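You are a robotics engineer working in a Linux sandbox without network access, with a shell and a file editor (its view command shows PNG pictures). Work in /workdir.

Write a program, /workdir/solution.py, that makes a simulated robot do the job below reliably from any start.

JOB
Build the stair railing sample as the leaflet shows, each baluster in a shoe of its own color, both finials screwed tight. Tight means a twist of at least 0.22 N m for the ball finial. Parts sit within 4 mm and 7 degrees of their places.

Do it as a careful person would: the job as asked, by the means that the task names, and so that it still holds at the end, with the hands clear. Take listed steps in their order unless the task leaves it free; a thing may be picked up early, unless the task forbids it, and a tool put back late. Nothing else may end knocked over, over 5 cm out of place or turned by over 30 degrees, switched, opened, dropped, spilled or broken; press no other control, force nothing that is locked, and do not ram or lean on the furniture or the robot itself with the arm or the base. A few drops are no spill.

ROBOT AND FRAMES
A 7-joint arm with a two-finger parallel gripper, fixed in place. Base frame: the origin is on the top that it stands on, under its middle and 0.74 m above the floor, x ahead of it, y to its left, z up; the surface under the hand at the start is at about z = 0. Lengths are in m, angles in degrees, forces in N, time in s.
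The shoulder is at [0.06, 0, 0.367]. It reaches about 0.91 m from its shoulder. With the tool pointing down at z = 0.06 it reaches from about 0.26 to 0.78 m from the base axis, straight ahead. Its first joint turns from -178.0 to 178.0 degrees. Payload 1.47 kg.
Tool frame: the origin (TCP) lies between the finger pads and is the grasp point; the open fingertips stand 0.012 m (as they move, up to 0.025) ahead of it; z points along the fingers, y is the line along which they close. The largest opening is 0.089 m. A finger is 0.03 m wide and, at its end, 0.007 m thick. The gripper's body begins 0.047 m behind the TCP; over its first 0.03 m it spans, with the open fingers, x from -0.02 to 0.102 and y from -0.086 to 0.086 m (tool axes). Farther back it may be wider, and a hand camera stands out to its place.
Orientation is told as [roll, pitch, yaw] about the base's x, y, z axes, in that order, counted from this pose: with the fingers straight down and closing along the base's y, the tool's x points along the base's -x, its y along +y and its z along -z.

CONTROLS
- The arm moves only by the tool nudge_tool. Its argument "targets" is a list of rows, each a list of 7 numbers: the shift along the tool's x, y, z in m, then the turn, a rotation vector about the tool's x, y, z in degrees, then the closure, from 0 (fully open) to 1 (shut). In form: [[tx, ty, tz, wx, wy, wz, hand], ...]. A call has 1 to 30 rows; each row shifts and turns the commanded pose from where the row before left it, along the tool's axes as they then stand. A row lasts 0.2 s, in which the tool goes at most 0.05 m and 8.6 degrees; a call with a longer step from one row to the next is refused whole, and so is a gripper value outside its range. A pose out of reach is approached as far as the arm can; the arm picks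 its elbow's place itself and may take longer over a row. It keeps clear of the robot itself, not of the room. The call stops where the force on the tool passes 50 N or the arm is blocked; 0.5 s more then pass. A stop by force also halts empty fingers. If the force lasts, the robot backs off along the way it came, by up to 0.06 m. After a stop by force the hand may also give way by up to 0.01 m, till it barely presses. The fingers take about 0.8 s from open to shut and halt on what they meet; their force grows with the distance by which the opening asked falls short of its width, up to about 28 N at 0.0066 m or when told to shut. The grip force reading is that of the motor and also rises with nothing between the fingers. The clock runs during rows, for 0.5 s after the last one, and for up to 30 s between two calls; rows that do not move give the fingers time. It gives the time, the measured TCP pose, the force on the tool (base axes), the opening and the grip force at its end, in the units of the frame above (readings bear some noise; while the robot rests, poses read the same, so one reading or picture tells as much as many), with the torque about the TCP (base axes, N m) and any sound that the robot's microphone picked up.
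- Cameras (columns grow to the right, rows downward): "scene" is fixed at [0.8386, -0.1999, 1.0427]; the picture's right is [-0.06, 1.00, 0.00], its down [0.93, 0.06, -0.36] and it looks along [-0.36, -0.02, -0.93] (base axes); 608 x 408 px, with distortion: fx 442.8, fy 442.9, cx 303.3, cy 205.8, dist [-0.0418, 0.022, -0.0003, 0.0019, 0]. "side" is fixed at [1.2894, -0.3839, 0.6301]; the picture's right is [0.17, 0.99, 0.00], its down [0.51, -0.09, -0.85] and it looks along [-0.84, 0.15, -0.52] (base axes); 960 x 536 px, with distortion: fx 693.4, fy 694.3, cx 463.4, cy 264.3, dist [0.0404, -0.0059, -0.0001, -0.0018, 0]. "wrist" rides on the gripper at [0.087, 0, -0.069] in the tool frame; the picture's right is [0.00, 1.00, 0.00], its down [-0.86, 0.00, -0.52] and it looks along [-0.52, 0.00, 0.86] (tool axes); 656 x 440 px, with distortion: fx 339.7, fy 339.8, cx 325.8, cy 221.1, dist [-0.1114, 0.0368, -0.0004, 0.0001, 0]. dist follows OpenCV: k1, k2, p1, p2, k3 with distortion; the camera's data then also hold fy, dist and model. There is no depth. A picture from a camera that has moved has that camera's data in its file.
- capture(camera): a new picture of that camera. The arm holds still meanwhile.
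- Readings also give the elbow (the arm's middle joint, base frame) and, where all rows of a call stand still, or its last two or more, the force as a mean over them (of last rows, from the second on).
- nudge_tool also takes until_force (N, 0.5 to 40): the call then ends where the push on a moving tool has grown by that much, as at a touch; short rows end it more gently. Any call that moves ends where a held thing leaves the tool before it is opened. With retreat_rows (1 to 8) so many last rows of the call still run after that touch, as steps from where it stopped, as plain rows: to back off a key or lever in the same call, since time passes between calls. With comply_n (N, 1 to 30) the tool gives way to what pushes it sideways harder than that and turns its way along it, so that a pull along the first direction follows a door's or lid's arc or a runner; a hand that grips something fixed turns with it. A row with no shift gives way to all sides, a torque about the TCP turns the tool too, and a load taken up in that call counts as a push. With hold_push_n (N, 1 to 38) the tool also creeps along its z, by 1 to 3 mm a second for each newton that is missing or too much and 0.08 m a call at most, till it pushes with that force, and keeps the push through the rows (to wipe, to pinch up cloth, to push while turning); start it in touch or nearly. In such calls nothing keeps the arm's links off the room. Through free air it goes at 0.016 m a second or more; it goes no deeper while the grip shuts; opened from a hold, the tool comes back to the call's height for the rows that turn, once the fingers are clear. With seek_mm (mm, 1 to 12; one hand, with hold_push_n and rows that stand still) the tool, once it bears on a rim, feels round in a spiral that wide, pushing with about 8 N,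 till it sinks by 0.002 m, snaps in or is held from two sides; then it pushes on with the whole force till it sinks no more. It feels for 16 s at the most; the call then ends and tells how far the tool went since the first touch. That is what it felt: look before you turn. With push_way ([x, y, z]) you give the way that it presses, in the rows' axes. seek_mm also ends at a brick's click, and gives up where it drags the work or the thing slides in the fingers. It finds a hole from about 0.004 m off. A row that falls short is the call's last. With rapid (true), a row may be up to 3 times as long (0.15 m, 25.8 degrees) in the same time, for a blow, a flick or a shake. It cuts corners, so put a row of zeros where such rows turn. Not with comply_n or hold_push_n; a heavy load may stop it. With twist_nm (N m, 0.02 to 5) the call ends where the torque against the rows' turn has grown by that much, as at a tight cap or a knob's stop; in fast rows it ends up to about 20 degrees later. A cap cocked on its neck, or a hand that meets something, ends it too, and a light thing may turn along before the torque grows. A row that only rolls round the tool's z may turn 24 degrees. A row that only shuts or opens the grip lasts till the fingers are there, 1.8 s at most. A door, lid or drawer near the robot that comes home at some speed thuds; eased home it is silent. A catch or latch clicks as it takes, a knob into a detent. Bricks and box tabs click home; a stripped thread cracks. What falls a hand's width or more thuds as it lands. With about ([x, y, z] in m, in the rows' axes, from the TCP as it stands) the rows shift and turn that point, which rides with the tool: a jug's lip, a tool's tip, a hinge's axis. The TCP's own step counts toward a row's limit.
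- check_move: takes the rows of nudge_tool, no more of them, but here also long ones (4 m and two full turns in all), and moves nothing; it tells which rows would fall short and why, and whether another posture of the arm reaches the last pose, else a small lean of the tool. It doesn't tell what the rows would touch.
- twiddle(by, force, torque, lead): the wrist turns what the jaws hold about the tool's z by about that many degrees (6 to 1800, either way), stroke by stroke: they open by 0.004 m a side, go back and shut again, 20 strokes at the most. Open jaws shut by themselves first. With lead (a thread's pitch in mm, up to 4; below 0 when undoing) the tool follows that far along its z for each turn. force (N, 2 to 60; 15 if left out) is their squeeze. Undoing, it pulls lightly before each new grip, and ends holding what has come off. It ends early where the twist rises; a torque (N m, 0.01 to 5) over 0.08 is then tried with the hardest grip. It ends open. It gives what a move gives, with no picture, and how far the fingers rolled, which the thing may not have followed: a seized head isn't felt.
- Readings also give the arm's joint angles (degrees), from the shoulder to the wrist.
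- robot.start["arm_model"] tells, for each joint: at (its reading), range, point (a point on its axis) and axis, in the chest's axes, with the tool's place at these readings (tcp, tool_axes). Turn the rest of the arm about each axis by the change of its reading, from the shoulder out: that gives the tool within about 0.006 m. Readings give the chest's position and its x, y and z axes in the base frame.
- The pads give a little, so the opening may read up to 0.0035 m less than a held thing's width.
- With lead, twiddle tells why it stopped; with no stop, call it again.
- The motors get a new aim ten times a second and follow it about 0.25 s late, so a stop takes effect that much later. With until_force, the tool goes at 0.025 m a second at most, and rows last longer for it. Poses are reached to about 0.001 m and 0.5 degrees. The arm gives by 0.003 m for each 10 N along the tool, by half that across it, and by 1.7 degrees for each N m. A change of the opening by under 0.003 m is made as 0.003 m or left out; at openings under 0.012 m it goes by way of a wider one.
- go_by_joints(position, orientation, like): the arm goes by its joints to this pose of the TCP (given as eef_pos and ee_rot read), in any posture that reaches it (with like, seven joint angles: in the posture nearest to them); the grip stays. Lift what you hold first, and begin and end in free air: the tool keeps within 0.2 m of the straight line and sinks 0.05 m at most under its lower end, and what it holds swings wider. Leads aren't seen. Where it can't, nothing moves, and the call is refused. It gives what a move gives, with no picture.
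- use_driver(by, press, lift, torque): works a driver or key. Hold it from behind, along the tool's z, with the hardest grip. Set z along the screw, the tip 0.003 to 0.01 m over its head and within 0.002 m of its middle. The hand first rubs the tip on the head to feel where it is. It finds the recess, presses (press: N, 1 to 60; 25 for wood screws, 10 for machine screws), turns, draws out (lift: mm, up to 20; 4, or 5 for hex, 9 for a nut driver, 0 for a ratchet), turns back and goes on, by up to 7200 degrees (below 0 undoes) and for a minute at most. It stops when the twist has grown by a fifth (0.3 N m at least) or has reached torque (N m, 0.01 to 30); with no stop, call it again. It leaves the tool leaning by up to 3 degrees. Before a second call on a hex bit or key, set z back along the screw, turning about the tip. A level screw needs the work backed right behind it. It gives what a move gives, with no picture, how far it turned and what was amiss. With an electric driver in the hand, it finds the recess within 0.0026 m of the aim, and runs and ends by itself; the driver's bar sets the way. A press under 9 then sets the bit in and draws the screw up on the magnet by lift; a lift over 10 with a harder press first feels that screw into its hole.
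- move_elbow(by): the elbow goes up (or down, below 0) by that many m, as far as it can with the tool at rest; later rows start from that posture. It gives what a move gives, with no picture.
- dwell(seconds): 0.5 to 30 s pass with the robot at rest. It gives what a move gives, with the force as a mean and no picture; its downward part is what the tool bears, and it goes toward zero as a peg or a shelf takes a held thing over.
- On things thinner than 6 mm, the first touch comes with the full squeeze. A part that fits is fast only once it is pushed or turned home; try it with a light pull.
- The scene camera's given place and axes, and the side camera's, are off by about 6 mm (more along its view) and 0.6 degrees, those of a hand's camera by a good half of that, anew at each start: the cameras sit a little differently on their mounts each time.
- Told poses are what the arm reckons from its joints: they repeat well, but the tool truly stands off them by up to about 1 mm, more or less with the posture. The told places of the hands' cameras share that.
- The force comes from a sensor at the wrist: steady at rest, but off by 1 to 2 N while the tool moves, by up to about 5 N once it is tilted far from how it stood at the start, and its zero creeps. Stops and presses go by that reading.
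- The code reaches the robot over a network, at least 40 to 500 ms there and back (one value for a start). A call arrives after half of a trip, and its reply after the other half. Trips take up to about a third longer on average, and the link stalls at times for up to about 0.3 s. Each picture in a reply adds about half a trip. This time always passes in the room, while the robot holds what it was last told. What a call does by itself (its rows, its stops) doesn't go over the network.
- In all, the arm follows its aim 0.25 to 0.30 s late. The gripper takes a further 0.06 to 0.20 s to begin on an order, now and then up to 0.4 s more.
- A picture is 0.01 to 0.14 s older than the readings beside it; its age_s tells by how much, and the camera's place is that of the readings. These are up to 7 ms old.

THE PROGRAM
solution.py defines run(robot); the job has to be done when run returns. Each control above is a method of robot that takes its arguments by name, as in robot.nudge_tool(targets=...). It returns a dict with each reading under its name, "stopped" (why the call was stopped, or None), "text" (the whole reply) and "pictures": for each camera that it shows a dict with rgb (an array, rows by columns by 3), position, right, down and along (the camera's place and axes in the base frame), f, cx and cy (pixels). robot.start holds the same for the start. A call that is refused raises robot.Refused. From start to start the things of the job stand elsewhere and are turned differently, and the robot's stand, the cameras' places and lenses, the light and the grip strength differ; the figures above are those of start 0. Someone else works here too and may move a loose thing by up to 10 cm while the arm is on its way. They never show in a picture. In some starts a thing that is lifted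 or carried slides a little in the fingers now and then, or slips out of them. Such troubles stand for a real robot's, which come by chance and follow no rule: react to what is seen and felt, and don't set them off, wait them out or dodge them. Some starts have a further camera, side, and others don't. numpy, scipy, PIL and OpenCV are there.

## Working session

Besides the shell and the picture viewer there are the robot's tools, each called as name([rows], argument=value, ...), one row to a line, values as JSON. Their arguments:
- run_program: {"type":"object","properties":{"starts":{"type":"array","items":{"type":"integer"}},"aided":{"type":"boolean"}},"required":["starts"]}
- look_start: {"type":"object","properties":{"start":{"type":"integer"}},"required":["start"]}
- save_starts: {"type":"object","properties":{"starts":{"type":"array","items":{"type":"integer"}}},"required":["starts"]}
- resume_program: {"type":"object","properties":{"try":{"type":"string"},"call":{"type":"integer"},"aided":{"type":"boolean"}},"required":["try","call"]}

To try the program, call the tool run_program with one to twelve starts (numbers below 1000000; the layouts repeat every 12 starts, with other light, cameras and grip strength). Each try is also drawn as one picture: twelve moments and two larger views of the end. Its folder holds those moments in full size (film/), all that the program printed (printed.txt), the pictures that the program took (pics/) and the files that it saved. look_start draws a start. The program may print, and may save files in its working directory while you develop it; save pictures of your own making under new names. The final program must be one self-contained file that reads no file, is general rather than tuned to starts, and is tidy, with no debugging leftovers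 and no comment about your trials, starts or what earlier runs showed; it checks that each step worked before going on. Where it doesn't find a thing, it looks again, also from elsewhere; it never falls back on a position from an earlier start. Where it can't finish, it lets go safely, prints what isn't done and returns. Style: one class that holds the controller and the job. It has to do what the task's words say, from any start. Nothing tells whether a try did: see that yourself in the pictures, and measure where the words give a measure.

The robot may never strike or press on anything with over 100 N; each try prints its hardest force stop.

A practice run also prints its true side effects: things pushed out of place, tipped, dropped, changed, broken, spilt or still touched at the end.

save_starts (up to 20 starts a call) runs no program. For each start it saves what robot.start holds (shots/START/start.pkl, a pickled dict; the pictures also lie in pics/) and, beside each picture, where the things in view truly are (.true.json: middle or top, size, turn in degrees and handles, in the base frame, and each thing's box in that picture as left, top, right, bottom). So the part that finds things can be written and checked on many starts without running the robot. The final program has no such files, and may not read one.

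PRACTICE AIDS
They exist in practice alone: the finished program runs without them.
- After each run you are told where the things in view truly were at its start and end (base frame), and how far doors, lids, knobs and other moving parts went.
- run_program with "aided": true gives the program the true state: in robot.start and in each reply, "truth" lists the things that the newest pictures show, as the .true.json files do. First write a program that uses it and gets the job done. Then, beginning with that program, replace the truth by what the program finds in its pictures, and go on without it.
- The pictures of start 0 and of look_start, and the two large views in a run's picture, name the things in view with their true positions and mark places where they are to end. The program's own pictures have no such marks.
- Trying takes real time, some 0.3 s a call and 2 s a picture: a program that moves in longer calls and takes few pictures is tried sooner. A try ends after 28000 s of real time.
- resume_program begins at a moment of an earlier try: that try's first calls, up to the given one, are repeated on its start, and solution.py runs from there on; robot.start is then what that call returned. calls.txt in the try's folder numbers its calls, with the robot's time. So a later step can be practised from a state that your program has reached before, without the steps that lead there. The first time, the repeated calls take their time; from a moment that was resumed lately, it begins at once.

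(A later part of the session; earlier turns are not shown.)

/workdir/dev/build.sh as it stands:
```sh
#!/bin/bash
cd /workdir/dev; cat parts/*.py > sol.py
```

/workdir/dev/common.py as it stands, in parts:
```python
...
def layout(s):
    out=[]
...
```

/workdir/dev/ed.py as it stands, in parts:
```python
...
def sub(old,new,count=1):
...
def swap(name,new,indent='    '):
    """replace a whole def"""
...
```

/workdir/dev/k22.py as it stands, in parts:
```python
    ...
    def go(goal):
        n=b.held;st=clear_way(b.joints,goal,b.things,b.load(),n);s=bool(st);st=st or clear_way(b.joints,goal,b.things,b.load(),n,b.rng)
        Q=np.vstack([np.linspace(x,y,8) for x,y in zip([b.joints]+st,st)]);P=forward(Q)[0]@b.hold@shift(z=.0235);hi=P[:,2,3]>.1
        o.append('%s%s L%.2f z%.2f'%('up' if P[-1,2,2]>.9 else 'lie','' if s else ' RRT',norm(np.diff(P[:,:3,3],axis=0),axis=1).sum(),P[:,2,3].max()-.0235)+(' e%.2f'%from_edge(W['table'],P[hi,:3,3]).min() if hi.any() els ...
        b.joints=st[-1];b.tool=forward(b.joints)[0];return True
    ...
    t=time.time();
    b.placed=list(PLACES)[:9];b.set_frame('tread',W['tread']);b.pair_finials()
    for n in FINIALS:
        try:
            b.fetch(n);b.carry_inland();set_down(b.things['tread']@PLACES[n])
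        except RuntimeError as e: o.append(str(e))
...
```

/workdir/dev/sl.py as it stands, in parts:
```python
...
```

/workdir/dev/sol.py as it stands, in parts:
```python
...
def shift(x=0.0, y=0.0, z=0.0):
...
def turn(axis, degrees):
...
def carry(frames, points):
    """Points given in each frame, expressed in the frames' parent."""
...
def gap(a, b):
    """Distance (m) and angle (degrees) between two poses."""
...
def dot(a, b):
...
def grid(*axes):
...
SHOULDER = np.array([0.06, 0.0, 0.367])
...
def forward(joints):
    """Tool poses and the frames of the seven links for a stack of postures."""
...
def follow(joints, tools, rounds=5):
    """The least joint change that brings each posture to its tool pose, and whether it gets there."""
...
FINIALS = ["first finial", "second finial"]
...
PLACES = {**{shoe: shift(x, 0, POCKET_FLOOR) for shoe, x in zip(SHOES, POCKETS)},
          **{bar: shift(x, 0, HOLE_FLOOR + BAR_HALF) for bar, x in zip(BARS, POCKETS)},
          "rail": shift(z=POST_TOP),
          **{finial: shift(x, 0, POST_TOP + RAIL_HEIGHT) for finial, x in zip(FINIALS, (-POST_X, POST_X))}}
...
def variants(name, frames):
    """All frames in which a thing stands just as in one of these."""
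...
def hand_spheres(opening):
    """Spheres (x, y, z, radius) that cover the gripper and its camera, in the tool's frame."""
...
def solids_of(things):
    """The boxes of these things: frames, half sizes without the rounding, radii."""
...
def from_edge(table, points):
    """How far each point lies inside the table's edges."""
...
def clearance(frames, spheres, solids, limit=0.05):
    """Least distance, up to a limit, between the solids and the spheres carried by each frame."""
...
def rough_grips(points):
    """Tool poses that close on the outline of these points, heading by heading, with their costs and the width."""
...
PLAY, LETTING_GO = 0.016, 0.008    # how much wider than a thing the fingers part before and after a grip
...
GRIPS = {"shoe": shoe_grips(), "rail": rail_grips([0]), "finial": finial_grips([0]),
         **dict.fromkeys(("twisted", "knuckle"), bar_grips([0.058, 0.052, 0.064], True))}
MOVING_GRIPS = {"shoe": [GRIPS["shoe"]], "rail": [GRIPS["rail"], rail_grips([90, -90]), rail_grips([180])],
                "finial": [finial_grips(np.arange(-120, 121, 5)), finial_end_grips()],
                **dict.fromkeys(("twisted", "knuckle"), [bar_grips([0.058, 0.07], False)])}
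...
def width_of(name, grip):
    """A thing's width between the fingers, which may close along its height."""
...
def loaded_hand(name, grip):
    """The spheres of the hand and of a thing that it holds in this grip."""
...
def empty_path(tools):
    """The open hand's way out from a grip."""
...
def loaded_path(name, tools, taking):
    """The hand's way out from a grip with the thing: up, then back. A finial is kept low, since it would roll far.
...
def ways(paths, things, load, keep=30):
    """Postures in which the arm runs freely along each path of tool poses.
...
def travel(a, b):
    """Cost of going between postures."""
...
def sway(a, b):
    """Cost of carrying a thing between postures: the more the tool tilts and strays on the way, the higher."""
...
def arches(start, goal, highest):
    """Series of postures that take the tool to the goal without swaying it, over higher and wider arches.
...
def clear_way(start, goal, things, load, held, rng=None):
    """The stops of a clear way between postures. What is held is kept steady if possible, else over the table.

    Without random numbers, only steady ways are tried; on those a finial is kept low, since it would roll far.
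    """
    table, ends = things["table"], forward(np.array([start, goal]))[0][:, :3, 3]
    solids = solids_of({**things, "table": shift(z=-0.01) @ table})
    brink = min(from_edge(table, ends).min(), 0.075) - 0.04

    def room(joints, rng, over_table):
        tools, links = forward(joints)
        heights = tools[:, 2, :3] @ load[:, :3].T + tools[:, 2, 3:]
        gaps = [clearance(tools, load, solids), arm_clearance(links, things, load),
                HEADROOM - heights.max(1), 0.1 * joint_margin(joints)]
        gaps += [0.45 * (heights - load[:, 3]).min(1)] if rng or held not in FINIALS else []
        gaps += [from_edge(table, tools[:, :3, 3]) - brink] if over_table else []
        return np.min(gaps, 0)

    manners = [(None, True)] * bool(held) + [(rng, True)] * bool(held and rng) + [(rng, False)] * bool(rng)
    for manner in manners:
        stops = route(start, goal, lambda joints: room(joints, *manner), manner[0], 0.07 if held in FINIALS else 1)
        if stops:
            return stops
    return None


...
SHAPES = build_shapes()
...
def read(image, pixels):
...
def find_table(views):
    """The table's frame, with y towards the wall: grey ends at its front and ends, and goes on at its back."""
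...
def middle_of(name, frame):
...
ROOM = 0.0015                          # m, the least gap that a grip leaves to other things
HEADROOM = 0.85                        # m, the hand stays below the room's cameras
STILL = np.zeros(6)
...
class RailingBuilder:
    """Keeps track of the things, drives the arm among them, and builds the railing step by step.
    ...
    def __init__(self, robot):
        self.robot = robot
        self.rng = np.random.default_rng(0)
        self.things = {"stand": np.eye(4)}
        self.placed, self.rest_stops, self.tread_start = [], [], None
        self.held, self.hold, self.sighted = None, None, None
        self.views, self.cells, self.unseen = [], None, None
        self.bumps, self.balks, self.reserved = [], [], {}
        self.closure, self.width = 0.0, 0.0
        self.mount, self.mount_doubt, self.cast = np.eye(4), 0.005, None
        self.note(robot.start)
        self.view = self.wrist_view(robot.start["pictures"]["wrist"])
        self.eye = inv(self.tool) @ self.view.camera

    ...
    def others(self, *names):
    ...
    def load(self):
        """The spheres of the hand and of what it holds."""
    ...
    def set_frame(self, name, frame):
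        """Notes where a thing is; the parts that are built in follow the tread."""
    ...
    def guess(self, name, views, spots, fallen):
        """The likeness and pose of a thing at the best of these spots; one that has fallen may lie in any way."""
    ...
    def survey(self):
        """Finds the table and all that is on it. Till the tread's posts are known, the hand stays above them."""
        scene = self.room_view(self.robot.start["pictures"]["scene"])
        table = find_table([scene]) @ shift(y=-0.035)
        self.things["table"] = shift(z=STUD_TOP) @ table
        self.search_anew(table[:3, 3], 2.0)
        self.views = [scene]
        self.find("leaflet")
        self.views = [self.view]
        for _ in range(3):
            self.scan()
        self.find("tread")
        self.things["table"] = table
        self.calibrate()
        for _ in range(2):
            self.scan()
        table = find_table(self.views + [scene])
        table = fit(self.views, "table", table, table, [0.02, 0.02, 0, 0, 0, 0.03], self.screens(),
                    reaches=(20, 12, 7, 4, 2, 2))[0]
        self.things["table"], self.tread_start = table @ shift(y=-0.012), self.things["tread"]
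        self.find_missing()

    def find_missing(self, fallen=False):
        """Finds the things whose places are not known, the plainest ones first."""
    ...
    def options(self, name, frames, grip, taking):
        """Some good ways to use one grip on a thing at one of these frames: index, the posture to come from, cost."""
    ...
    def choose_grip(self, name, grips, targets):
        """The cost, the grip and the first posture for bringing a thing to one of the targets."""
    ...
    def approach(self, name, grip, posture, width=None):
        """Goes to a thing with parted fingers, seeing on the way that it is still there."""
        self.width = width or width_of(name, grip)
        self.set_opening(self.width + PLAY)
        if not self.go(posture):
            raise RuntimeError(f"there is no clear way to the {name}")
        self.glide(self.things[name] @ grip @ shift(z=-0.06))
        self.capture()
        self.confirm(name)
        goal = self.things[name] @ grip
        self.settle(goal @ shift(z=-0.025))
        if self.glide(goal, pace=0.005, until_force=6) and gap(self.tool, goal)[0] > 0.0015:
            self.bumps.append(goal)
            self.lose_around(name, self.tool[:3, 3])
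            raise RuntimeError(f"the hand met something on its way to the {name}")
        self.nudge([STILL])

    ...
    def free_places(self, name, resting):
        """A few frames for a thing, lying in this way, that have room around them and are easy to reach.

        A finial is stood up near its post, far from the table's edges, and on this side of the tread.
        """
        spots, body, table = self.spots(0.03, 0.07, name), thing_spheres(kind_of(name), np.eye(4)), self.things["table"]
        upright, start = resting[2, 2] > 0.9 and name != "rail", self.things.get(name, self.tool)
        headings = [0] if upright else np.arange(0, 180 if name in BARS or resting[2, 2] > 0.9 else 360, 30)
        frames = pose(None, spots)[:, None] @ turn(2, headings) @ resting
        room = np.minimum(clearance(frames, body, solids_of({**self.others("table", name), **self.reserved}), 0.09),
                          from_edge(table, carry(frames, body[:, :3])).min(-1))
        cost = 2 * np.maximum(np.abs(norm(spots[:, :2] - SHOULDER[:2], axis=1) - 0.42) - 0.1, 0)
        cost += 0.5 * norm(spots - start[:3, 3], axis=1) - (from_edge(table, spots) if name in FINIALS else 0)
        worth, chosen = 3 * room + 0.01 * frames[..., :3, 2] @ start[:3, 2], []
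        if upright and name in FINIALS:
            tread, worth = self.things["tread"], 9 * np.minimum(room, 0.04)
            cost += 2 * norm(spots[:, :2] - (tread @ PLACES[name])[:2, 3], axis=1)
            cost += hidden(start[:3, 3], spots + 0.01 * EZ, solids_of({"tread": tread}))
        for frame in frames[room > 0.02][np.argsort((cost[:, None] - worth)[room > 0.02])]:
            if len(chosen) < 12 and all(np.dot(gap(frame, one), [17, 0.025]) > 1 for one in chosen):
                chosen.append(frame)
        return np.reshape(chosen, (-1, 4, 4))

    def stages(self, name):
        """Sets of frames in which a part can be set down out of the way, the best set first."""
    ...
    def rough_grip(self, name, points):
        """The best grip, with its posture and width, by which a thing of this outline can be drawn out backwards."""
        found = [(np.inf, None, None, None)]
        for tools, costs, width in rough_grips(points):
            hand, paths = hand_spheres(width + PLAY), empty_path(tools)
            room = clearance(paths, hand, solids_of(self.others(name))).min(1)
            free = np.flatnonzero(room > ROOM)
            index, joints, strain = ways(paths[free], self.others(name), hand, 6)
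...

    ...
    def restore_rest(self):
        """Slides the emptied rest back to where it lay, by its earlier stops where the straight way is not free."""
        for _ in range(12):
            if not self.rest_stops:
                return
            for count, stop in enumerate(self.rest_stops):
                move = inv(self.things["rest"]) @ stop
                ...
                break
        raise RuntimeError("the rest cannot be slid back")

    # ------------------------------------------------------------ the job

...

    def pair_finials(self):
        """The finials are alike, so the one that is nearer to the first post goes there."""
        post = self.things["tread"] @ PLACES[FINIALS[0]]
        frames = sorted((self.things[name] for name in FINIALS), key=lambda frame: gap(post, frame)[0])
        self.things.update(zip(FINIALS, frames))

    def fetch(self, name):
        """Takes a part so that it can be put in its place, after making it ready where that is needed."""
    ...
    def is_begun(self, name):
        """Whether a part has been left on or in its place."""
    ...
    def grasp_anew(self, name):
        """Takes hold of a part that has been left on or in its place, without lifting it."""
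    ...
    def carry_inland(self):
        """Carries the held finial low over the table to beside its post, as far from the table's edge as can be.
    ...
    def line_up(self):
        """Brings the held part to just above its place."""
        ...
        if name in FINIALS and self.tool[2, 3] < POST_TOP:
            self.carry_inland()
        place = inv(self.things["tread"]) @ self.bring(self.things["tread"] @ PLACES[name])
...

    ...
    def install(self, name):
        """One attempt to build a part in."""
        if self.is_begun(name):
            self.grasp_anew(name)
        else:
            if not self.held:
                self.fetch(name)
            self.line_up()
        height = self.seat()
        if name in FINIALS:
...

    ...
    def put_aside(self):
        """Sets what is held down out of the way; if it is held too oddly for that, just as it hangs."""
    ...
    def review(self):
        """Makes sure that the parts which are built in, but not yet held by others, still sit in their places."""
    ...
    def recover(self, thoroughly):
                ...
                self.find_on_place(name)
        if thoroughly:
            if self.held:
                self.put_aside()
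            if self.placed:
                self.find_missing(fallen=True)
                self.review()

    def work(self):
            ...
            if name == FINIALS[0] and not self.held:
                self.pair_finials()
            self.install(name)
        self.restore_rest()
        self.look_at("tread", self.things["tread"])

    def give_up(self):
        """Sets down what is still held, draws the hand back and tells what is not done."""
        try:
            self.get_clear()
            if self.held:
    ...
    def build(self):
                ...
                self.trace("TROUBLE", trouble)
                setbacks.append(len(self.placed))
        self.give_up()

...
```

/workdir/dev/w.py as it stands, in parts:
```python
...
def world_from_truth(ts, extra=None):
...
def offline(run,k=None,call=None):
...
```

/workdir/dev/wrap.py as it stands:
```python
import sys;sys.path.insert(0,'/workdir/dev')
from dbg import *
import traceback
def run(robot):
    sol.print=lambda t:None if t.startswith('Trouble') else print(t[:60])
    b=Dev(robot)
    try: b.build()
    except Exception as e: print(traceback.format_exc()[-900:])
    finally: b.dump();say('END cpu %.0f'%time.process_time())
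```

```bash
cd /workdir/dev; cat > k38.py <<'E'
from w import *
import sol,time,sys,types
for lay in map(int,sys.argv[1:]):
    b=RailingBuilder(types.SimpleNamespace(start=load(lay)));W=world_from_truth(layout(lay),1);W.pop('left finial'),W.pop('right finial');b.things=W
    if lay==10: W['tread']=shift(.127,-.195)@turn(2,30)
    b.placed=list(PLACES)[:9];b.set_frame('tread',W['tread']);T=W['tread'];g=GRIPS['finial'][0][-1];load=loaded_hand(FINIALS[0],g)
    x,y,a=grid(np.arange(.15,.36,.02),np.arange(-.13,.02,.02),np.arange(0,360,15)).T
    P=(T@shift(x,y)@turn(2,a))[:,None]@shift(z=np.linspace(.015,.21,6))@g
    ok=clearance(P,load,solids_of(b.others('table'))).min(1)>.015
    i,q,c=ways(P[ok],W,load,6);yy=y[ok][i]
    print(lay,'r %.2f'%norm((T@PLACES[FINIALS[1]])[:2,3]-SHOULDER[:2]),['%.2f:%d/%.1f'%(.28+v,len(set(i[np.isclose(yy,v)])),c[np.isclose(yy,v)].min(initial=99)) for v in np.arange(-.13,.02,.02)])
E
OMP_NUM_THREADS=1 python3 k38.py 0 1 2 3 4 5 6 7 8 9 10 11
```

```text
0 r 0.26 ['0.15:165/2.0', '0.17:132/2.3', '0.19:52/3.5', '0.21:12/5.0', '0.23:0/99.0', '0.25:0/99.0', '0.27:0/99.0', '0.29:0/99.0']Traceback (most recent call last):
  File "/workdir/dev/k38.py", line 4, in <module>
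    b=RailingBuilder(types.SimpleNamespace(start=load(lay)));W=world_from_truth(layout(lay),1);W.pop('left finial'),W.pop('right finial');b.things=W
                                                 ~~~~^^^^^
TypeError: 'numpy.ndarray' object is not callable
```

```bash
cd /workdir/dev; sed -i 's/load=loaded/ld=loaded/;s/P,load,/P,ld,/;s/W,load,/W,ld,/' k38.py; OMP_NUM_THREADS=1 python3 k38.py 1 2 3 4 5 6 7 8 9 10 11 | tr -d "',"
```

```text
1 r 0.32 [0.15:241/1.9 0.17:229/1.9 0.19:170/2.6 0.21:96/3.7 0.23:71/7.9 0.25:45/5.6 0.27:19/8.3 0.29:9/8.9]
2 r 0.30 [0.15:241/1.9 0.17:231/1.9 0.19:170/2.4 0.21:110/4.2 0.23:54/6.6 0.25:44/8.2 0.27:19/8.6 0.29:3/9.1]
3 r 0.32 [0.15:235/1.9 0.17:227/1.9 0.19:170/2.7 0.21:103/4.1 0.23:67/7.9 0.25:47/5.8 0.27:29/8.5 0.29:11/8.6]
4 r 0.28 [0.15:236/2.0 0.17:227/2.0 0.19:162/3.1 0.21:72/6.3 0.23:18/8.4 0.25:2/10.0 0.27:0/99.0 0.29:0/99.0]
5 r 0.29 [0.15:210/2.0 0.17:155/2.0 0.19:76/2.8 0.21:31/4.3 0.23:7/5.4 0.25:1/6.2 0.27:0/99.0 0.29:0/99.0]
6 r 0.28 [0.15:238/2.0 0.17:223/1.9 0.19:161/2.8 0.21:109/4.5 0.23:37/8.3 0.25:13/9.3 0.27:2/9.2 0.29:0/99.0]
7 r 0.28 [0.15:208/2.0 0.17:156/2.0 0.19:75/2.9 0.21:32/4.5 0.23:6/5.7 0.25:1/6.5 0.27:0/99.0 0.29:0/99.0]
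8 r 0.28 [0.15:104/2.0 0.17:81/2.0 0.19:24/2.7 0.21:1/8.4 0.23:1/11.1 0.25:0/99.0 0.27:0/99.0 0.29:0/99.0]
9 r 0.23 [0.15:238/2.0 0.17:230/2.2 0.19:116/3.4 0.21:20/6.3 0.23:0/99.0 0.25:0/99.0 0.27:0/99.0 0.29:0/99.0]
10 r 0.23 [0.15:241/1.9 0.17:232/1.9 0.19:174/1.9 0.21:148/1.9 0.23:138/1.9 0.25:131/1.9 0.27:126/1.9 0.29:126/1.9]
11 r 0.30 [0.15:204/1.9 0.17:146/2.0 0.19:64/2.1 0.21:18/3.6 0.23:2/8.2 0.25:0/99.0 0.27:0/99.0 0.29:0/99.0]
```

```bash
cd /workdir/dev; python3 - <<'E'
from ed import *
swap('pair_finials','''
    def pair_finials(self):
        """The finials are alike. The one farther back is kept for the second post, which the arm cannot get around."""
        tread = self.things["tread"]
        frames = sorted((self.things[name] for name in FINIALS), key=lambda frame: (inv(tread) @ frame)[1, 3])
        self.things.update(zip(FINIALS, frames))
''')
swap('carry_inland','''
    def hoist(self):
        """Lifts the held finial to above its stud, after carrying it low to as far from the table's edge as can be."""
        name, grip, load, table = self.held, inv(self.hold), self.load(), self.things["table"]
        place = self.things["tread"] @ PLACES[name]
        _, tops, strain = self.options(name, variants(name, place), grip, False)
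        angles, distances = grid(np.arange(0, 360, 20), [0.11, 0.14]).T
        spots = shift(*place[:2, 3], 0.008) @ turn(2, angles) @ shift(distances)
        inland = np.minimum(from_edge(table, spots[:, :3, 3]), 0.26)
        order = np.argsort(0.1 * norm(spots[:, :3, 3] - self.tool[:3, 3], axis=1) - inland)
        for spot, distance in zip(spots[order], inland[order]) if len(tops) else ():
            _, feet, costs = self.options(name, variants(name, spot), grip, False)
            onward = strain + sway(feet[:, None], tops)
            for k in np.argsort(costs + sway(self.joints, feet) + onward.min(1))[:40:10]:
                stops = clear_way(feet[k], tops[np.argmin(onward[k])], self.things, load, name)
                if (stops and from_edge(table, forward(np.array(stops))[0][:, :3, 3]).min() > distance - 0.015
                        and clear_way(self.joints, feet[k], self.things, load, name)):
                    return self.go(feet[k]) and self.go(stops[-1])
        return False
''')
sub("self.carry_inland()","self.hoist()")
sub("cost += 2 * norm(spots[:, :2] - (tread @ PLACES[name])[:2, 3], axis=1)","cost += 0.5 * norm(spots[:, :2] - (tread @ PLACES[name])[:2, 3], axis=1)")
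s=open('k22.py').read()
s=s.replace("carry_inland","hoist").replace("        o.append('%s%s L","        if travel(b.joints,goal)>.02:o.append('%s%s L")
open('k22.py','w').write(s)
E
sh build.sh; export OMP_NUM_THREADS=1; python3 k22.py 0 1 2 3 4 5 > o1.txt 2>&1 & python3 k22.py 6 7 8 9 10 11 > o2.txt 2>&1; wait; cat o1.txt o2.txt
```

```text
0 lie L0.04 z0.02; up L0.08 z0.03; up L0.38 z0.04; up L0.29 z0.22 e0.26; up L0.03 z0.22 e0.28; |; up L0.10 z0.03; up L0.03 z0.03; up L0.32 z0.22 e0.28; up L0.03 z0.22 e0.28; | 11
1 up L0.13 z0.03; up L0.54 z0.04; up L0.30 z0.23 e0.23; |; up L0.06 z0.03; up L0.11 z0.03; up L0.32 z0.21 e0.28; | 28
2 lie L0.08 z0.02; up L0.25 z0.03; up L0.57 z0.04; up L0.29 z0.22 e0.27; |; up L0.11 z0.03; up L0.03 z0.03; up L0.32 z0.21 e0.28; | 19
3 up L0.35 z0.09 e0.28; up L0.19 z0.03; up L0.32 z0.21 e0.28; up L0.03 z0.22 e0.28; |; up L0.14 z0.03; up L0.03 z0.03; up L0.32 z0.21 e0.28; up L0.03 z0.22 e0.28; | 13
4 up L0.20 z0.08 e0.28; up L0.09 z0.03; up L0.32 z0.21 e0.28; up L0.03 z0.22 e0.28; |; up L0.13 z0.03; up L0.05 z0.03; up L0.33 z0.22 e0.28; | 8
5 lie L0.19 z0.02; up L0.27 z0.06; up L0.34 z0.09 e0.16; up L0.30 z0.23 e0.24; up L0.03 z0.22 e0.28; |; lie RRT L1.52 z0.29 e0.07; up L0.17 z0.08 e0.24; up L0.05 z0.03; up L0.32 z0.21 e0.28; up L0.03 z0.22 e0.28; | 49
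6 up L0.17 z0.03; up L0.47 z0.04; up L0.29 z0.22 e0.28; up L0.03 z0.22 e0.28; |; up L0.08 z0.03; up L0.11 z0.04; up L0.29 z0.21 e0.17; | 31
7 up L0.17 z0.03; up L0.52 z0.09 e0.15; up L0.29 z0.22 e0.27; up L0.03 z0.22 e0.28; |; up L0.14 z0.03; up L0.02 z0.03; up L0.32 z0.21 e0.28; up L0.03 z0.22 e0.28; | 15
8 up L0.14 z0.03; up L0.55 z0.09 e0.14; up L0.29 z0.22 e0.28; up L0.03 z0.22 e0.28; |; up L0.11 z0.03; up L0.04 z0.03; up L0.32 z0.21 e0.28; | 17
9 lie L0.17 z0.02; up L0.40 z0.03; up L0.47 z0.03; up L0.29 z0.22 e0.27; up L0.03 z0.22 e0.28; |; lie L0.04 z0.02; up L0.12 z0.03; up L0.11 z0.03; up L0.33 z0.22 e0.28; | 19
10 up L0.03 z0.03; up L0.74 z0.09 e0.09; up L0.33 z0.22 e0.20; |; lie L0.19 z0.02; up L0.18 z0.03; up L0.05 z0.03; up L0.29 z0.21 e0.16; up L0.03 z0.22 e0.19; | 30
11 up L0.17 z0.03; up L0.57 z0.07; up L0.29 z0.22 e0.28; up L0.03 z0.22 e0.28; |; up L0.06 z0.03; up L0.05 z0.03; up L0.29 z0.21 e0.22; | 27
```

```bash
cd /workdir/dev; cat > k39.py <<'E'
from w import *
import sol,time,sys,types
lay=5
b=RailingBuilder(types.SimpleNamespace(start=load(lay)));W=world_from_truth(layout(lay),1);W['second finial']=W.pop('left finial');W.pop('right finial');b.things=W
b.placed=list(PLACES)[:10];b.set_frame('tread',W['tread']);T=W['tread'];n='second finial';print((inv(T)@W[n])[:3,2:].T)
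st=b.is_steady
def f(name,grip,start,end):
    r=st(name,grip,start,end);E=inv(T)@forward(end)[0];S=inv(T)@W[n]@grip
    print(r,S[:3,2].round(1),E[:3,2].round(1),E[:2,3].round(2),np.degrees(start).round(),np.degrees(end).round(),len(list(arches(follow(start[None], loaded_path(name, W[name] @ grip, True)[-1:], 8)[0][0],end,.07))));return r
for targets in b.stages(n):
    cnt=[0]
    b.is_steady=lambda *a:(cnt.append(0),f(*a) if len(cnt)==2 else st(*a))[1]
    print(len(targets),targets[:1,2,2].round(),'%.1f'%b.choose_grip(n,MOVING_GRIPS['finial'][0],targets)[0],(inv(T)@targets)[:,:2,3].round(2).tolist())
E
OMP_NUM_THREADS=1 python3 k39.py
```

```text
[[ 0.017  0.999  0.035]
 [ 0.307 -0.061  0.017]]
2 [1.] inf [[0.1, 0.12], [0.16, 0.12]]
2 [1.] inf [[0.16, -0.12], [0.13, 0.18]]
3 [1.] inf [[0.1, -0.12], [0.22, 0.09], [0.04, -0.12]]
5 [1.] inf [[0.22, -0.09], [0.19, -0.18], [0.25, 0.03], [0.25, -0.03], [0.13, -0.18]]
False [ 0.   0.5 -0.8] [-0.4 -0.4 -0.8] [0.14 0.19] [112.  37. -78. 161.  34.  51. -49.] [  1.  73. -75. 154. 111.  97.  26.] 0
2 [0.] 110.5 [[0.14, 0.16], [0.15, 0.2]]
False [ 0.   0.5 -0.8] [ 0.4  0.4 -0.8] [0.12 0.17] [-73.  54.  82. 156. -64.  82.  26.] [-102.   36.   48.  137.  -62.   62.   -3.] 15
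2 [0.] 110.2 [[0.11, 0.16], [0.15, 0.16]]
False [ 0.   0.5 -0.8] [ 0.5  0.1 -0.8] [0.12 0.15] [-73.  54.  82. 156. -64.  82.  26.] [-109.   46.   55.  129.  -53.   70.   16.] 16
3 [0.] 110.1 [[0.11, 0.14], [0.09, 0.13], [0.11, 0.17]]
False [ 0.3  0.2 -0.9] [ 0.1  0.2 -1. ] [0.16 0.18] [ 64. -43. -87. 167. -56.  59. -12.] [  37.  -36. -113.  156.  -87.   44.  -28.] 14
1 [0.] 112.2 [[0.15, 0.16]]
```

```bash
cd /workdir/dev; python3 - <<'E'
from ed import *
sub('''            if len(chosen) < 12 and all(np.dot(gap(frame, one), [17, 0.025]) > 1 for one in chosen):
                chosen.append(frame)
''','''            near = [one for one in chosen if norm(frame[:3, 3] - one[:3, 3]) < 0.1]
            if len(chosen) < 12 and len(near) < 4 and all(np.dot(gap(frame, one), [17, 0.025]) > 1 for one in near):
                chosen.append(frame)
''')
sub("0.07 if held in FINIALS else 1)","0.05 if held in FINIALS else 1)")
sub('''        """Slides the emptied rest back to where it lay, by its earlier stops where the straight way is not free."""
        for _ in range(12):
            if not self.rest_stops:
                return
''','''        """Slides the emptied rest back to where it lay, by its earlier stops where the straight way is not free."""
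        for _ in range(12):
''')
sub('''            else:
                break
        raise RuntimeError("the rest cannot be slid back")''','''            else:
                return''')
sub('''                self.pair_finials()
            self.install(name)
        self.restore_rest()
''','''                self.restore_rest()
                self.pair_finials()
            self.install(name)
        self.restore_rest()
        if self.rest_stops:
            raise RuntimeError("the rest cannot be slid back")
''')
E
sh build.sh; sed -i "s/if travel(b.joints,goal)>.02:/if not s or norm(np.diff(P[:,:3,3],axis=0),axis=1).sum()>.06:/" k22.py; export OMP_NUM_THREADS=1; python3 k22.py 12 13 14 15 16 17 5 29 > o1.txt 2>&1 & python3 k22.py 18 19 20 21 22 23 10 > o2.txt 2>&1; wait; cat o1.txt o2.txt
```

```text
12 up L0.19 z0.06; up L0.42 z0.04; up L0.29 z0.22 e0.27; |; up L0.09 z0.03; up L0.32 z0.21 e0.27; | 13
13 up L0.13 z0.03; up L0.56 z0.07; up L0.29 z0.22 e0.26; |; up L0.10 z0.03; up L0.32 z0.21 e0.27; | 21
14 lie L0.09 z0.02; up L0.25 z0.03; up L0.56 z0.03; up L0.29 z0.22 e0.24; |; up L0.19 z0.03; up L0.33 z0.22 e0.28; | 28
15 up L0.19 z0.03; up L0.44 z0.04; up L0.29 z0.22 e0.20; |; up L0.13 z0.03; up L0.32 z0.21 e0.27; | 26
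16 up L0.10 z0.03; up L0.32 z0.21 e0.28; |; up L0.13 z0.03; up L0.32 z0.22 e0.28; | 7
17 lie L0.18 z0.02; up L0.16 z0.03; up L0.42 z0.03; up L0.29 z0.22 e0.24; |; lie L0.16 z0.02; up L0.13 z0.03; up L0.32 z0.21 e0.18; | 40
5 lie L0.19 z0.02; up L0.14 z0.03; up L0.46 z0.07; up L0.29 z0.22 e0.27; |; lie L0.19 z0.02; up L0.14 z0.03; up L0.32 z0.21 e0.17; | 33
29 lie L0.17 z0.02; up L0.14 z0.03; up L0.45 z0.04; up L0.29 z0.22 e0.27; |; lie L0.17 z0.02; up L0.11 z0.03; up L0.29 z0.21 e0.17; | 29
18 up L0.22 z0.03; up L0.43 z0.04; up L0.29 z0.22 e0.27; |; up L0.08 z0.03; up L0.18 z0.03; up L0.29 z0.21 e0.16; | 26
19 up L0.20 z0.03; up L0.47 z0.04; up L0.29 z0.22 e0.26; |; up L0.20 z0.03; up L0.32 z0.21 e0.27; | 21
20 up L0.20 z0.03; up L0.47 z0.04; up L0.29 z0.22 e0.28; |; up L0.12 z0.03; up L0.32 z0.21 e0.28; | 12
21 lie L0.17 z0.02; up L0.40 z0.03; up L0.47 z0.03; up L0.29 z0.22 e0.27; |; up L0.17 z0.06; up L0.33 z0.22 e0.28; | 19
22 up L0.59 z0.04; up L0.29 z0.21 e0.17; |; lie L0.19 z0.02; up L0.11 z0.03; up L0.30 z0.22 e0.16; | 27
23 up L0.22 z0.03; up L0.51 z0.04; up L0.29 z0.21 e0.28; |; up L0.09 z0.04; up L0.30 z0.22 e0.15; | 27
10 up L0.69 z0.07; up L0.30 z0.22 e0.20; |; lie L0.19 z0.02; up L0.18 z0.03; up L0.30 z0.22 e0.16; | 27
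```

```bash
cd /workdir/dev; python3 - <<'E'
from ed import *
sub("self.held, self.hold, self.sighted = None, None, None","self.held, self.hold, self.sighted, self.fetched = None, None, None, False")
sub("        self.width = width or width_of(name, grip)\n","        self.width, self.fetched = width or width_of(name, grip), False\n")
sub('''        if self.is_begun(name):
            self.grasp_anew(name)
        else:
            if not self.held:
                self.fetch(name)
            self.line_up()
''','''        begun = self.is_begun(name)
        if begun:
            self.grasp_anew(name)
        elif not self.held:
            self.fetch(name)
        self.fetched = True
        if not begun:
            self.line_up()
''')
sub('''        if thoroughly:
            if self.held:
                self.put_aside()
            if self.placed:
                self.find_missing(fallen=True)
                self.review()
''','''        if self.held and (thoroughly or not self.fetched):
            self.put_aside()
        if self.placed and thoroughly:
            self.find_missing(fallen=True)
            self.review()
''')
E
sh build.sh; cat > k40.py <<'E'
from w import *
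import time
b,L=offline('039_start61',-1);n='first finial';T=b.things['table']
b.views=[b.view];sp=b.spots(.006,.0,n);s,F=b.guess(n,b.views,sp[norm(sp[:,:2]-[.21,-.555],axis=1)<.03],True);print(s,(inv(T)@F)[:3,2:].T, carry(inv(T)@F,SHAPES['finial'].edges[:,0]).max(0))
top=carry(inv(T)@F,SHAPES['finial'].edges[:,0])[:,1].max()
for dx in (0,.1,.25):
 for a in (0,50,100,150,200,270):
  G=T@shift(dx)@inv(T)@middle_of(n,F)@turn(2,a)@inv(middle_of(n,F))@F;G=T@shift(y=top-carry(inv(T)@G,SHAPES['finial'].edges[:,0])[:,1].max())@inv(T)@G;o=[]
  for dy in (0,.012):
    b.things[n]=G;b.things['table']=T@shift(y=dy)
    g,q,w=b.rough_grip(n,carry(G,SHAPES['finial'].edges[:,0]));o.append(None if g is None else round(w,3))
  print(o,end=' ')
 print()
E
OMP_NUM_THREADS=1 python3 k40.py
```

```text
1.464880309280926 [[ 0.033 -0.999  0.035]
 [-0.082  0.363  0.017]] [-0.063  0.364  0.036]
[None, None] [None, np.float64(0.041)] [None, None] [None, np.float64(0.051)] [None, np.float64(0.036)] [None, np.float64(0.05)] 
[np.float64(0.036), np.float64(0.036)] [np.float64(0.051), np.float64(0.051)] [np.float64(0.05), np.float64(0.05)] [np.float64(0.047), np.float64(0.047)] [np.float64(0.047), np.float64(0.047)] [None, np.float64(0.047)] 
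[np.float64(0.036), np.float64(0.036)] [np.float64(0.051), np.float64(0.051)] [np.float64(0.05), np.float64(0.05)] [np.float64(0.047), np.float64(0.047)] [np.float64(0.047), np.float64(0.047)] [None, np.float64(0.047)] 
```

```bash
cd /workdir/dev; python3 - <<'E'
from ed import *
sub('''        found = [(np.inf, None, None, None)]
        for tools, costs, width in rough_grips(points):
            hand, paths = hand_spheres(width + PLAY), empty_path(tools)
            room = clearance(paths, hand, solids_of(self.others(name))).min(1)''','''        found = [(np.inf, None, None, None)]
        solids = solids_of({**self.others(name), "table": self.things["table"] @ shift(y=WALL_MARGIN)})
        for tools, costs, width in rough_grips(points):
            hand, paths = hand_spheres(width + PLAY), empty_path(tools)
            room = clearance(paths, hand, solids).min(1)''')
sub("table @ shift(y=-0.012), self","table @ shift(y=-WALL_MARGIN), self")
sub("find_table([scene]) @ shift(y=-0.035)","find_table([scene]) @ shift(y=-3 * WALL_MARGIN)")
sub("HEADROOM = 0.85 ","WALL_MARGIN = 0.012                    # m, the wall behind the table is taken to be this much nearer than it shows\nHEADROOM = 0.85 ")
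sub("                setbacks.append(len(self.placed))","                setbacks += [len(self.placed)] * (3 if \"not to be found\" in str(trouble) else 1)")
E
sh build.sh; cp wrap.py ../solution.py; cat lg.sh at.sh
```

```text
#!/bin/bash
# lg.sh RUN  -> compact trouble summary
for d in /workdir/runs/$1*; do echo "== $(basename $d) $(grep -E '^END' $d/log.txt) $(tail -1 $d/printed.txt | cut -c1-150)"; grep -E "^TROUB|^INJECT" $d/log.txt | sed -E "s/TROUBLE the arm was stopped on its way/slip/; s/TROUBLE (the )?/| /; s/INJECT ([a-z ]*).*/| >\1/" | tr '\n' ' '; echo; done
#!/bin/bash
# at.sh RUN CALL before after [width]
f=/workdir/runs/$1/log.txt; n=$(grep -nE "#$2( |$)" $f | head -1 | cut -d: -f1); sed -n "$((n-$3)),$((n+$4))p" $f | grep -v "TEXT stopped in row" | sed -E 's/ M\[[^]]*\]//; s/, /,/g; s/  +/ /g' | cut -c1-${5:-130}
```

run_program(starts=[78,79,80,81,82,83], aided=true)

```text
start 78: the program ran to its end; ended at 1485 s after 752 calls; force stops 0; side effects: none; picture: runs/040_start78/film.png
truly, at the start (base frame, m): black baluster shoe middle [0.173, 0.105, 0.01], turned 140.0 degrees; black twisted baluster middle [0.632, -0.387, 0.018], turned 134.0 degrees; gold baluster shoe middle [0.434, 0.1, 0.01], turned 33.0 degrees; gold knuckle baluster middle [0.669, -0.425, 0.018], turned 134.0 degrees; silver baluster shoe middle [0.462, -0.017, 0.01], turned 3.0 degrees; silver twisted baluster middle [0.705, -0.462, 0.018], turned 134.0 degrees; copper baluster shoe middle [0.523, 0.026, 0.01], turned 62.0 degrees; copper knuckle baluster middle [0.596, -0.35, 0.018], turned 134.0 degrees; oak handrail middle [0.401, -0.243, 0.014], turned -40.0 degrees; ball finial middle [0.313, 0.043, 0.018], turned -146.0 degrees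; ball finial middle [0.4, 0.156, 0.018], turned -143.0 degrees; stair tread middle [0.442, -0.153, 0.098], turned 139.0 degrees; railing leaflet middle [0.54, -0.584, 0.133], turned 139.0 degrees; baluster rest middle [0.65, -0.406, 0.006], turned 134.0 degrees
truly, at the end (base frame, m): black baluster shoe middle [0.505, -0.208, 0.037], turned 139.0 degrees; black twisted baluster middle [0.505, -0.208, 0.088], turned 139.0 degrees; gold baluster shoe middle [0.463, -0.172, 0.037], turned 49.0 degrees; gold knuckle baluster middle [0.463, -0.172, 0.088], turned 139.0 degrees; silver baluster shoe middle [0.421, -0.135, 0.037], turned -41.0 degrees; silver twisted baluster middle [0.421, -0.135, 0.088], turned 139.0 degrees; copper baluster shoe middle [0.379, -0.098, 0.037], turned 50.0 degrees; copper knuckle baluster middle [0.378, -0.099, 0.088], turned 140.0 degrees; oak handrail middle [0.443, -0.153, 0.17], turned -41.0 degrees; ball finial middle [0.334, -0.061, 0.208], turned 141.0 degrees; ball finial middle [0.55, -0.246, 0.208], turned 115.0 degrees; stair tread middle [0.442, -0.153, 0.098], turned 139.0 degrees
The railing is built.

start 79: the program ran to its end; ended at 2068 s after 845 calls; force stops 0; side effects: none; picture: runs/040_start79/film.png
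truly, at the start (base frame, m): black baluster shoe middle [0.24, 0.14, 0.01], turned 10.0 degrees; black twisted baluster middle [0.617, -0.476, 0.018], turned 156.0 degrees; gold baluster shoe middle [0.307, -0.035, 0.01], turned 158.0 degrees; gold knuckle baluster middle [0.664, -0.497, 0.018], turned 156.0 degrees; silver baluster shoe middle [0.406, 0.013, 0.01], turned -26.0 degrees; silver twisted baluster middle [0.712, -0.519, 0.018], turned 156.0 degrees; copper baluster shoe middle [0.175, -0.073, 0.01], turned -97.0 degrees; copper knuckle baluster middle [0.569, -0.455, 0.018], turned 156.0 degrees; oak handrail middle [0.566, -0.198, 0.014], turned -43.0 degrees; ball finial middle [0.286, 0.047, 0.018], turned 169.0 degrees; ball finial middle [0.116, -0.215, 0.018], turned 89.0 degrees; stair tread middle [0.393, -0.258, 0.098], turned 135.0 degrees; railing leaflet middle [0.353, -0.623, 0.133], turned 135.0 degrees
truly, at the end (base frame, m): black baluster shoe middle [0.451, -0.319, 0.037], turned 135.0 degrees; black twisted baluster middle [0.451, -0.319, 0.088], turned -45.0 degrees; gold baluster shoe middle [0.412, -0.278, 0.037], turned 135.0 degrees; gold knuckle baluster middle [0.412, -0.278, 0.088], turned -46.0 degrees; silver baluster shoe middle [0.373, -0.239, 0.037], turned -46.0 degrees; silver twisted baluster middle [0.373, -0.239, 0.088], turned -46.0 degrees; copper baluster shoe middle [0.333, -0.198, 0.037], turned -45.0 degrees; copper knuckle baluster middle [0.333, -0.198, 0.088], turned 135.0 degrees; oak handrail middle [0.392, -0.258, 0.17], turned -45.0 degrees; ball finial middle [0.492, -0.36, 0.208], turned 159.0 degrees; ball finial middle [0.292, -0.157, 0.208], turned 13.0 degrees; stair tread middle [0.392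, -0.258, 0.098], turned 135.0 degrees; railing leaflet middle [0.353, -0.623, 0.133], turned 135.0 degrees
The railing is built.

start 80: the program ran to its end; ended at 1405 s after 701 calls; force stops 0; side effects: none; picture: runs/040_start80/film.png
truly, at the start (base frame, m): black baluster shoe middle [0.04, 0.3, 0.01], turned -37.0 degrees; black twisted baluster middle [0.733, 0.23, 0.018], turned 176.0 degrees; gold baluster shoe middle [0.294, 0.325, 0.01], turned 67.0 degrees; gold knuckle baluster middle [0.785, 0.227, 0.018], turned 176.0 degrees; silver baluster shoe middle [0.201, 0.198, 0.01], turned 8.0 degrees; silver twisted baluster middle [0.837, 0.224, 0.018], turned 176.0 degrees; copper baluster shoe middle [0.103, 0.281, 0.01], turned -107.0 degrees; copper knuckle baluster middle [0.682, 0.234, 0.018], turned 176.0 degrees; oak handrail middle [0.517, 0.349, 0.014], turned 2.0 degrees; ball finial middle [0.151, 0.182, 0.018], turned -79.0 degrees; ball finial middle [0.38, -0.041, 0.018], turned 104.0 degrees; stair tread middle [0.446, 0.159, 0.098], turned -174.0 degrees; baluster rest middle [0.759, 0.229, 0.006], turned 176.0 degrees
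truly, at the end (base frame, m): black baluster shoe middle [0.53, 0.168, 0.037], turned 96.0 degrees; black twisted baluster middle [0.53, 0.168, 0.088], turned -174.0 degrees; gold baluster shoe middle [0.474, 0.162, 0.037], turned 6.0 degrees; gold knuckle baluster middle [0.474, 0.162, 0.088], turned -174.0 degrees; silver baluster shoe middle [0.418, 0.155, 0.037], turned 6.0 degrees; silver twisted baluster middle [0.418, 0.156, 0.088], turned -174.0 degrees; copper baluster shoe middle [0.362, 0.15, 0.037], turned -174.0 degrees; copper knuckle baluster middle [0.363, 0.15, 0.088], turned -174.0 degrees; oak handrail middle [0.446, 0.158, 0.17], turned 6.0 degrees; ball finial middle [0.587, 0.174, 0.208], turned -17.0 degrees; ball finial middle [0.305, 0.144, 0.208], turned -127.0 degrees; stair tread middle [0.446, 0.159, 0.098], turned -174.0 degrees
The railing is built.

start 81: the program ran to its end; ended at 1697 s after 735 calls; force stops 0; side effects: none; picture: runs/040_start81/film.png
truly, at the start (base frame, m): black baluster shoe middle [0.345, -0.042, 0.01], turned 66.0 degrees; black twisted baluster middle [0.14, -0.666, 0.018], turned 92.0 degrees; gold baluster shoe middle [0.238, -0.116, 0.01], turned 42.0 degrees; gold knuckle baluster middle [0.141, -0.717, 0.018], turned 92.0 degrees; silver baluster shoe middle [0.327, -0.226, 0.01], turned 173.0 degrees; silver twisted baluster middle [0.143, -0.769, 0.018], turned 92.0 degrees; copper baluster shoe middle [0.387, -0.167, 0.01], turned -80.0 degrees; copper knuckle baluster middle [0.139, -0.614, 0.018], turned 92.0 degrees; oak handrail middle [0.401, -0.498, 0.014], turned -100.0 degrees; ball finial middle [0.041, -0.326, 0.018], turned 45.0 degrees; ball finial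 middle [0.18, 0.09, 0.018], turned 88.0 degrees; stair tread middle [0.19, -0.341, 0.098], turned 94.0 degrees
truly, at the end (base frame, m): 
The railing is built.

start 82: the program ran to its end; ended at 2771 s after 1600 calls; force stops 0; side effects: shoe on the floor; picture: runs/040_start82/film.png
truly, at the start (base frame, m): black baluster shoe middle [0.296, -0.251, 0.01], turned -6.0 degrees; black twisted baluster middle [-0.139, -0.448, 0.018], turned 12.0 degrees; gold baluster shoe middle [0.375, -0.049, 0.01], turned -101.0 degrees; gold knuckle baluster middle [-0.19, -0.459, 0.018], turned 12.0 degrees; silver baluster shoe middle [0.288, 0.078, 0.01], turned -78.0 degrees; silver twisted baluster middle [-0.241, -0.47, 0.018], turned 12.0 degrees; copper baluster shoe middle [0.379, -0.14, 0.01], turned -27.0 degrees; copper knuckle baluster middle [-0.089, -0.437, 0.018], turned 12.0 degrees; oak handrail middle [0.163, -0.291, 0.014], turned 51.0 degrees; ball finial middle [0.182, 0.061, 0.018], turned -90.0 degrees; ball finial middle [0.367, 0.055, 0.018], turned -147.0 degrees; stair tread middle [0.082, -0.181, 0.098], turned 49.0 degrees
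truly, at the end (base frame, m): 
Not done: the copper shoe is not built in; the black bar is

start 83: the program ran to its end; ended at 1515 s after 787 calls; force stops 0; side effects: none; picture: runs/040_start83/film.png
truly, at the start (base frame, m): black baluster shoe middle [-0.006, 0.261, 0.01], turned 25.0 degrees; black twisted baluster middle [0.744, 0.272, 0.018], turned 150.0 degrees; gold baluster shoe middle [0.207, 0.129, 0.01], turned 117.0 degrees; gold knuckle baluster middle [0.789, 0.246, 0.018], turned 150.0 degrees; silver baluster shoe middle [0.373, 0.411, 0.01], turned 59.0 degrees; silver twisted baluster middle [0.834, 0.221, 0.018], turned 150.0 degrees; copper baluster shoe middle [0.182, 0.297, 0.01], turned -117.0 degrees; copper knuckle baluster middle [0.699, 0.298, 0.018], turned 150.0 degrees; oak handrail middle [0.386, 0.349, 0.014], turned -175.0 degrees; ball finial middle [0.089, 0.373, 0.018], turned 151.0 degrees; ball finial middle [0.197, 0.229, 0.018], turned -105.0 degrees; stair tread middle [0.436, 0.205, 0.098], turned -175.0 degrees
truly, at the end (base frame, m): black baluster shoe middle [0.52, 0.213, 0.037], turned 95.0 degrees; black twisted baluster middle [0.52, 0.212, 0.088], turned -175.0 degrees; gold baluster shoe middle [0.464, 0.207, 0.037], turned -85.0 degrees; gold knuckle baluster middle [0.464, 0.207, 0.088], turned -175.0 degrees; silver baluster shoe middle [0.408, 0.202, 0.037], turned 5.0 degrees; silver twisted baluster middle [0.408, 0.202, 0.088], turned -175.0 degrees; copper baluster shoe middle [0.353, 0.198, 0.037], turned -175.0 degrees; copper knuckle baluster middle [0.353, 0.198, 0.088], turned 6.0 degrees; oak handrail middle [0.437, 0.205, 0.17], turned -175.0 degrees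; ball finial middle [0.578, 0.217, 0.208], turned -37.0 degrees; ball finial middle [0.295, 0.192, 0.208], turned 90.0 degrees; stair tread middle [0.436, 0.205, 0.098], turned -175.0 degrees; railing leaflet middle [0.686, -0.076, 0.133], turned -177.0 degrees
The railing is built.
```

```bash
cd /workdir/dev; bash lg.sh 040; python3 sl.py 040; grep -h INSTALL ../runs/040_start82/log.txt
```

```text
== 040_start78 END cpu 160 The railing is built.

== 040_start79 END cpu 317 The railing is built.
slip #151 slip #237 
== 040_start80 END cpu 129 The railing is built.

== 040_start81 END cpu 136 The railing is built.

== 040_start82 END cpu 780 Not done: the copper shoe is not built in; the black bar is 
| fingers did not close on the copper shoe #370 slip #421 slip #599 slip #771 slip #970 | copper shoe is not to be found #1183 | silver shoe does not show in its place #1233 | hand met something on its way to the silver shoe #1256 | black shoe does not show in its place #1311 | copper shoe is not where it was #1462 | copper shoe is not where it was #1599 
== 040_start83 END cpu 145 The railing is built.
| black shoe is not where it was #46 
040_start78 14 ['copper bar grasp9 +62s d0.30 z0.05 #489']
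040_start79 15 ['silver shoe grasp3 +15s d0.21 z0.16 #151', 'copper shoe grasp5 +18s d0.26 z0.10 #237']
040_start82 27 ['copper shoe grasp9 +17s d0.14 z0.11 #421', 'copper shoe grasp14 +10s d0.17 z0.19 #599', 'copper shoe grasp19 +8s d0.11 z0.14 #771', 'copper shoe grasp24 +22s d0.51 z0.30 #970']
INSTALL black shoe call 94 cpu 79
INSTALL gold shoe call 143 cpu 81
INSTALL silver shoe call 182 cpu 84
INSTALL copper shoe call 231 cpu 87
INSTALL copper shoe call 398 cpu 132
INSTALL copper shoe call 455 cpu 152
INSTALL copper shoe call 628 cpu 187
INSTALL copper shoe call 797 cpu 213
INSTALL copper shoe call 1015 cpu 332
INSTALL silver shoe call 1246 cpu 556
INSTALL black shoe call 1331 cpu 664
INSTALL silver shoe call 1419 cpu 670
INSTALL copper shoe call 1457 cpu 672
INSTALL copper shoe call 1486 cpu 686
```

```bash
cd /workdir/dev; f=../runs/040_start82/log.txt; grep -E "^\* (grip |slide|rough)|^TROUB" $f | head -40 | cut -c1-70 | tr '\n' ';'; echo; bash at.sh 040_start82 421 16 2 150
```

```text
* grip rail 7.08 20;* slide tread [  22.2  -36.6    0.     0.     0.  -418.9] 3.77;* grip black shoe 12.83 -8.00;* grip gold shoe 9.90 -16.00;* grip silver shoe 10.68 -16.00;* grip copper shoe 13.86 -16.00;* grip copper shoe 7.55 0.00;* grip copper shoe 13.80 -16.00;* grip copper shoe 7.09 0.00;* grip copper shoe 13.81 -16.00;* grip copper shoe 7.09 0.00;* grip copper shoe 13.76 -16.00;* grip copper shoe 7.03 0.00;* grip copper shoe 13.76 -16.00;TROUBLE the fingers did not close on the copper shoe #370;* grip copper shoe 13.40 -16.00;* grip copper shoe 7.34 0.00;TROUBLE the arm was stopped on its way #421;* grip copper shoe 13.42 -16.00;* grip copper shoe 7.55 0.00;* grip copper shoe 13.25 -16.00;* grip copper shoe 7.16 0.00;* grip copper shoe 13.36 -16.00;* grip copper shoe 7.17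 0.00;* grip copper shoe 13.18 -16.00;* grip copper shoe 7.72 0.00;* grip copper shoe 13.26 -16.00;TROUBLE the arm was stopped on its way #599;* grip copper shoe 13.78 -16.00;* grip copper shoe 7.79 0.00;* grip copper shoe 13.75 -16.00;* grip copper shoe 7.56 0.00;* grip copper shoe 13.79 -16.00;* grip copper shoe 7.64 0.00;* grip copper shoe 13.79 -16.00;* grip copper shoe 7.63 0.00;* grip copper shoe 13.78 -16.00;TROUBLE the arm was stopped on its way #771;* grip copper shoe 9.59 56.00;* grip copper shoe 13.77 -16.00;
 #409 nud t642 p[0.5179,0.0125,0.0297] r[0.1,-0.3,-0.6] F[0.6,-1.2,0.4] op0.0301 
 pic 73
 TRUEHOLD copper shoe [-0.5 0.5 0. ] tilt 0 est 0 yaw -1.00 est -1
* gripped [ 0.4 0. -0.2 1.7 5.2 -3.8] [-0.6 0.4 0.3 -0.4 -0.7 -0.5]
 #411 nud t645 p[0.5175,0.0121,0.1048] r[0.1,-0.3,-0.6] F[0.6,-1.3,0.0] op0.0301 
 pic 74
 TRUEHOLD copper shoe [ 0.1 -0.1 0.1] tilt 0 est 0 yaw -1.00 est -1
* hold 0.62 [ 0.1 -0.2 0.5 -0.7 -8.7 -0.1]
 #413 nud t648 p[0.5043,0.002,0.1045] r[0.1,-0.4,12.4] F[0.7,-1.2,0.1] op0.0301 
 #414 nud t650 p[0.4914,-0.0091,0.1048] r[0.0,0.1,25.2] F[0.9,-1.3,0.2] op0.0301 
 #415 go_ t650 p[0.4909,-0.0089,0.1041] r[0.0,-0.4,25.2] F[0.7,-1.4,0.0] op0.0301 
 #416 nud t652 p[0.4782,-0.0202,0.1048] r[0.2,0.1,38.2] F[0.6,-1.2,0.2] op0.0301 
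 #417 nud t654 p[0.4643,-0.0305,0.1045] r[-0.1,-0.6,51.3] F[0.8,-1.3,0.0] op0.0301 
 #418 nud t655 p[0.4524,-0.0419,0.1049] r[0.2,-0.3,64.1] F[0.8,-1.3,-0.1] op0.0301 
 #419 go_ t656 p[0.4514,-0.0422,0.1047] r[0.2,-0.3,64.1] F[0.7,-1.1,0.1] op0.0301 
 #420 nud t658 p[0.4388,-0.052,0.1042] r[-0.2,-0.5,77.0] F[0.9,-1.2,0.1] op0.0301 
 #421 nud t659 p[0.4275,-0.062,0.1056] r[0.1,-0.3,88.1] F[0.7,-1.3,0.5] op0.0000 stopped in row 4: the held thing left the tool; the commanded pose is
TROUBLE the arm was stopped on its way #421
```

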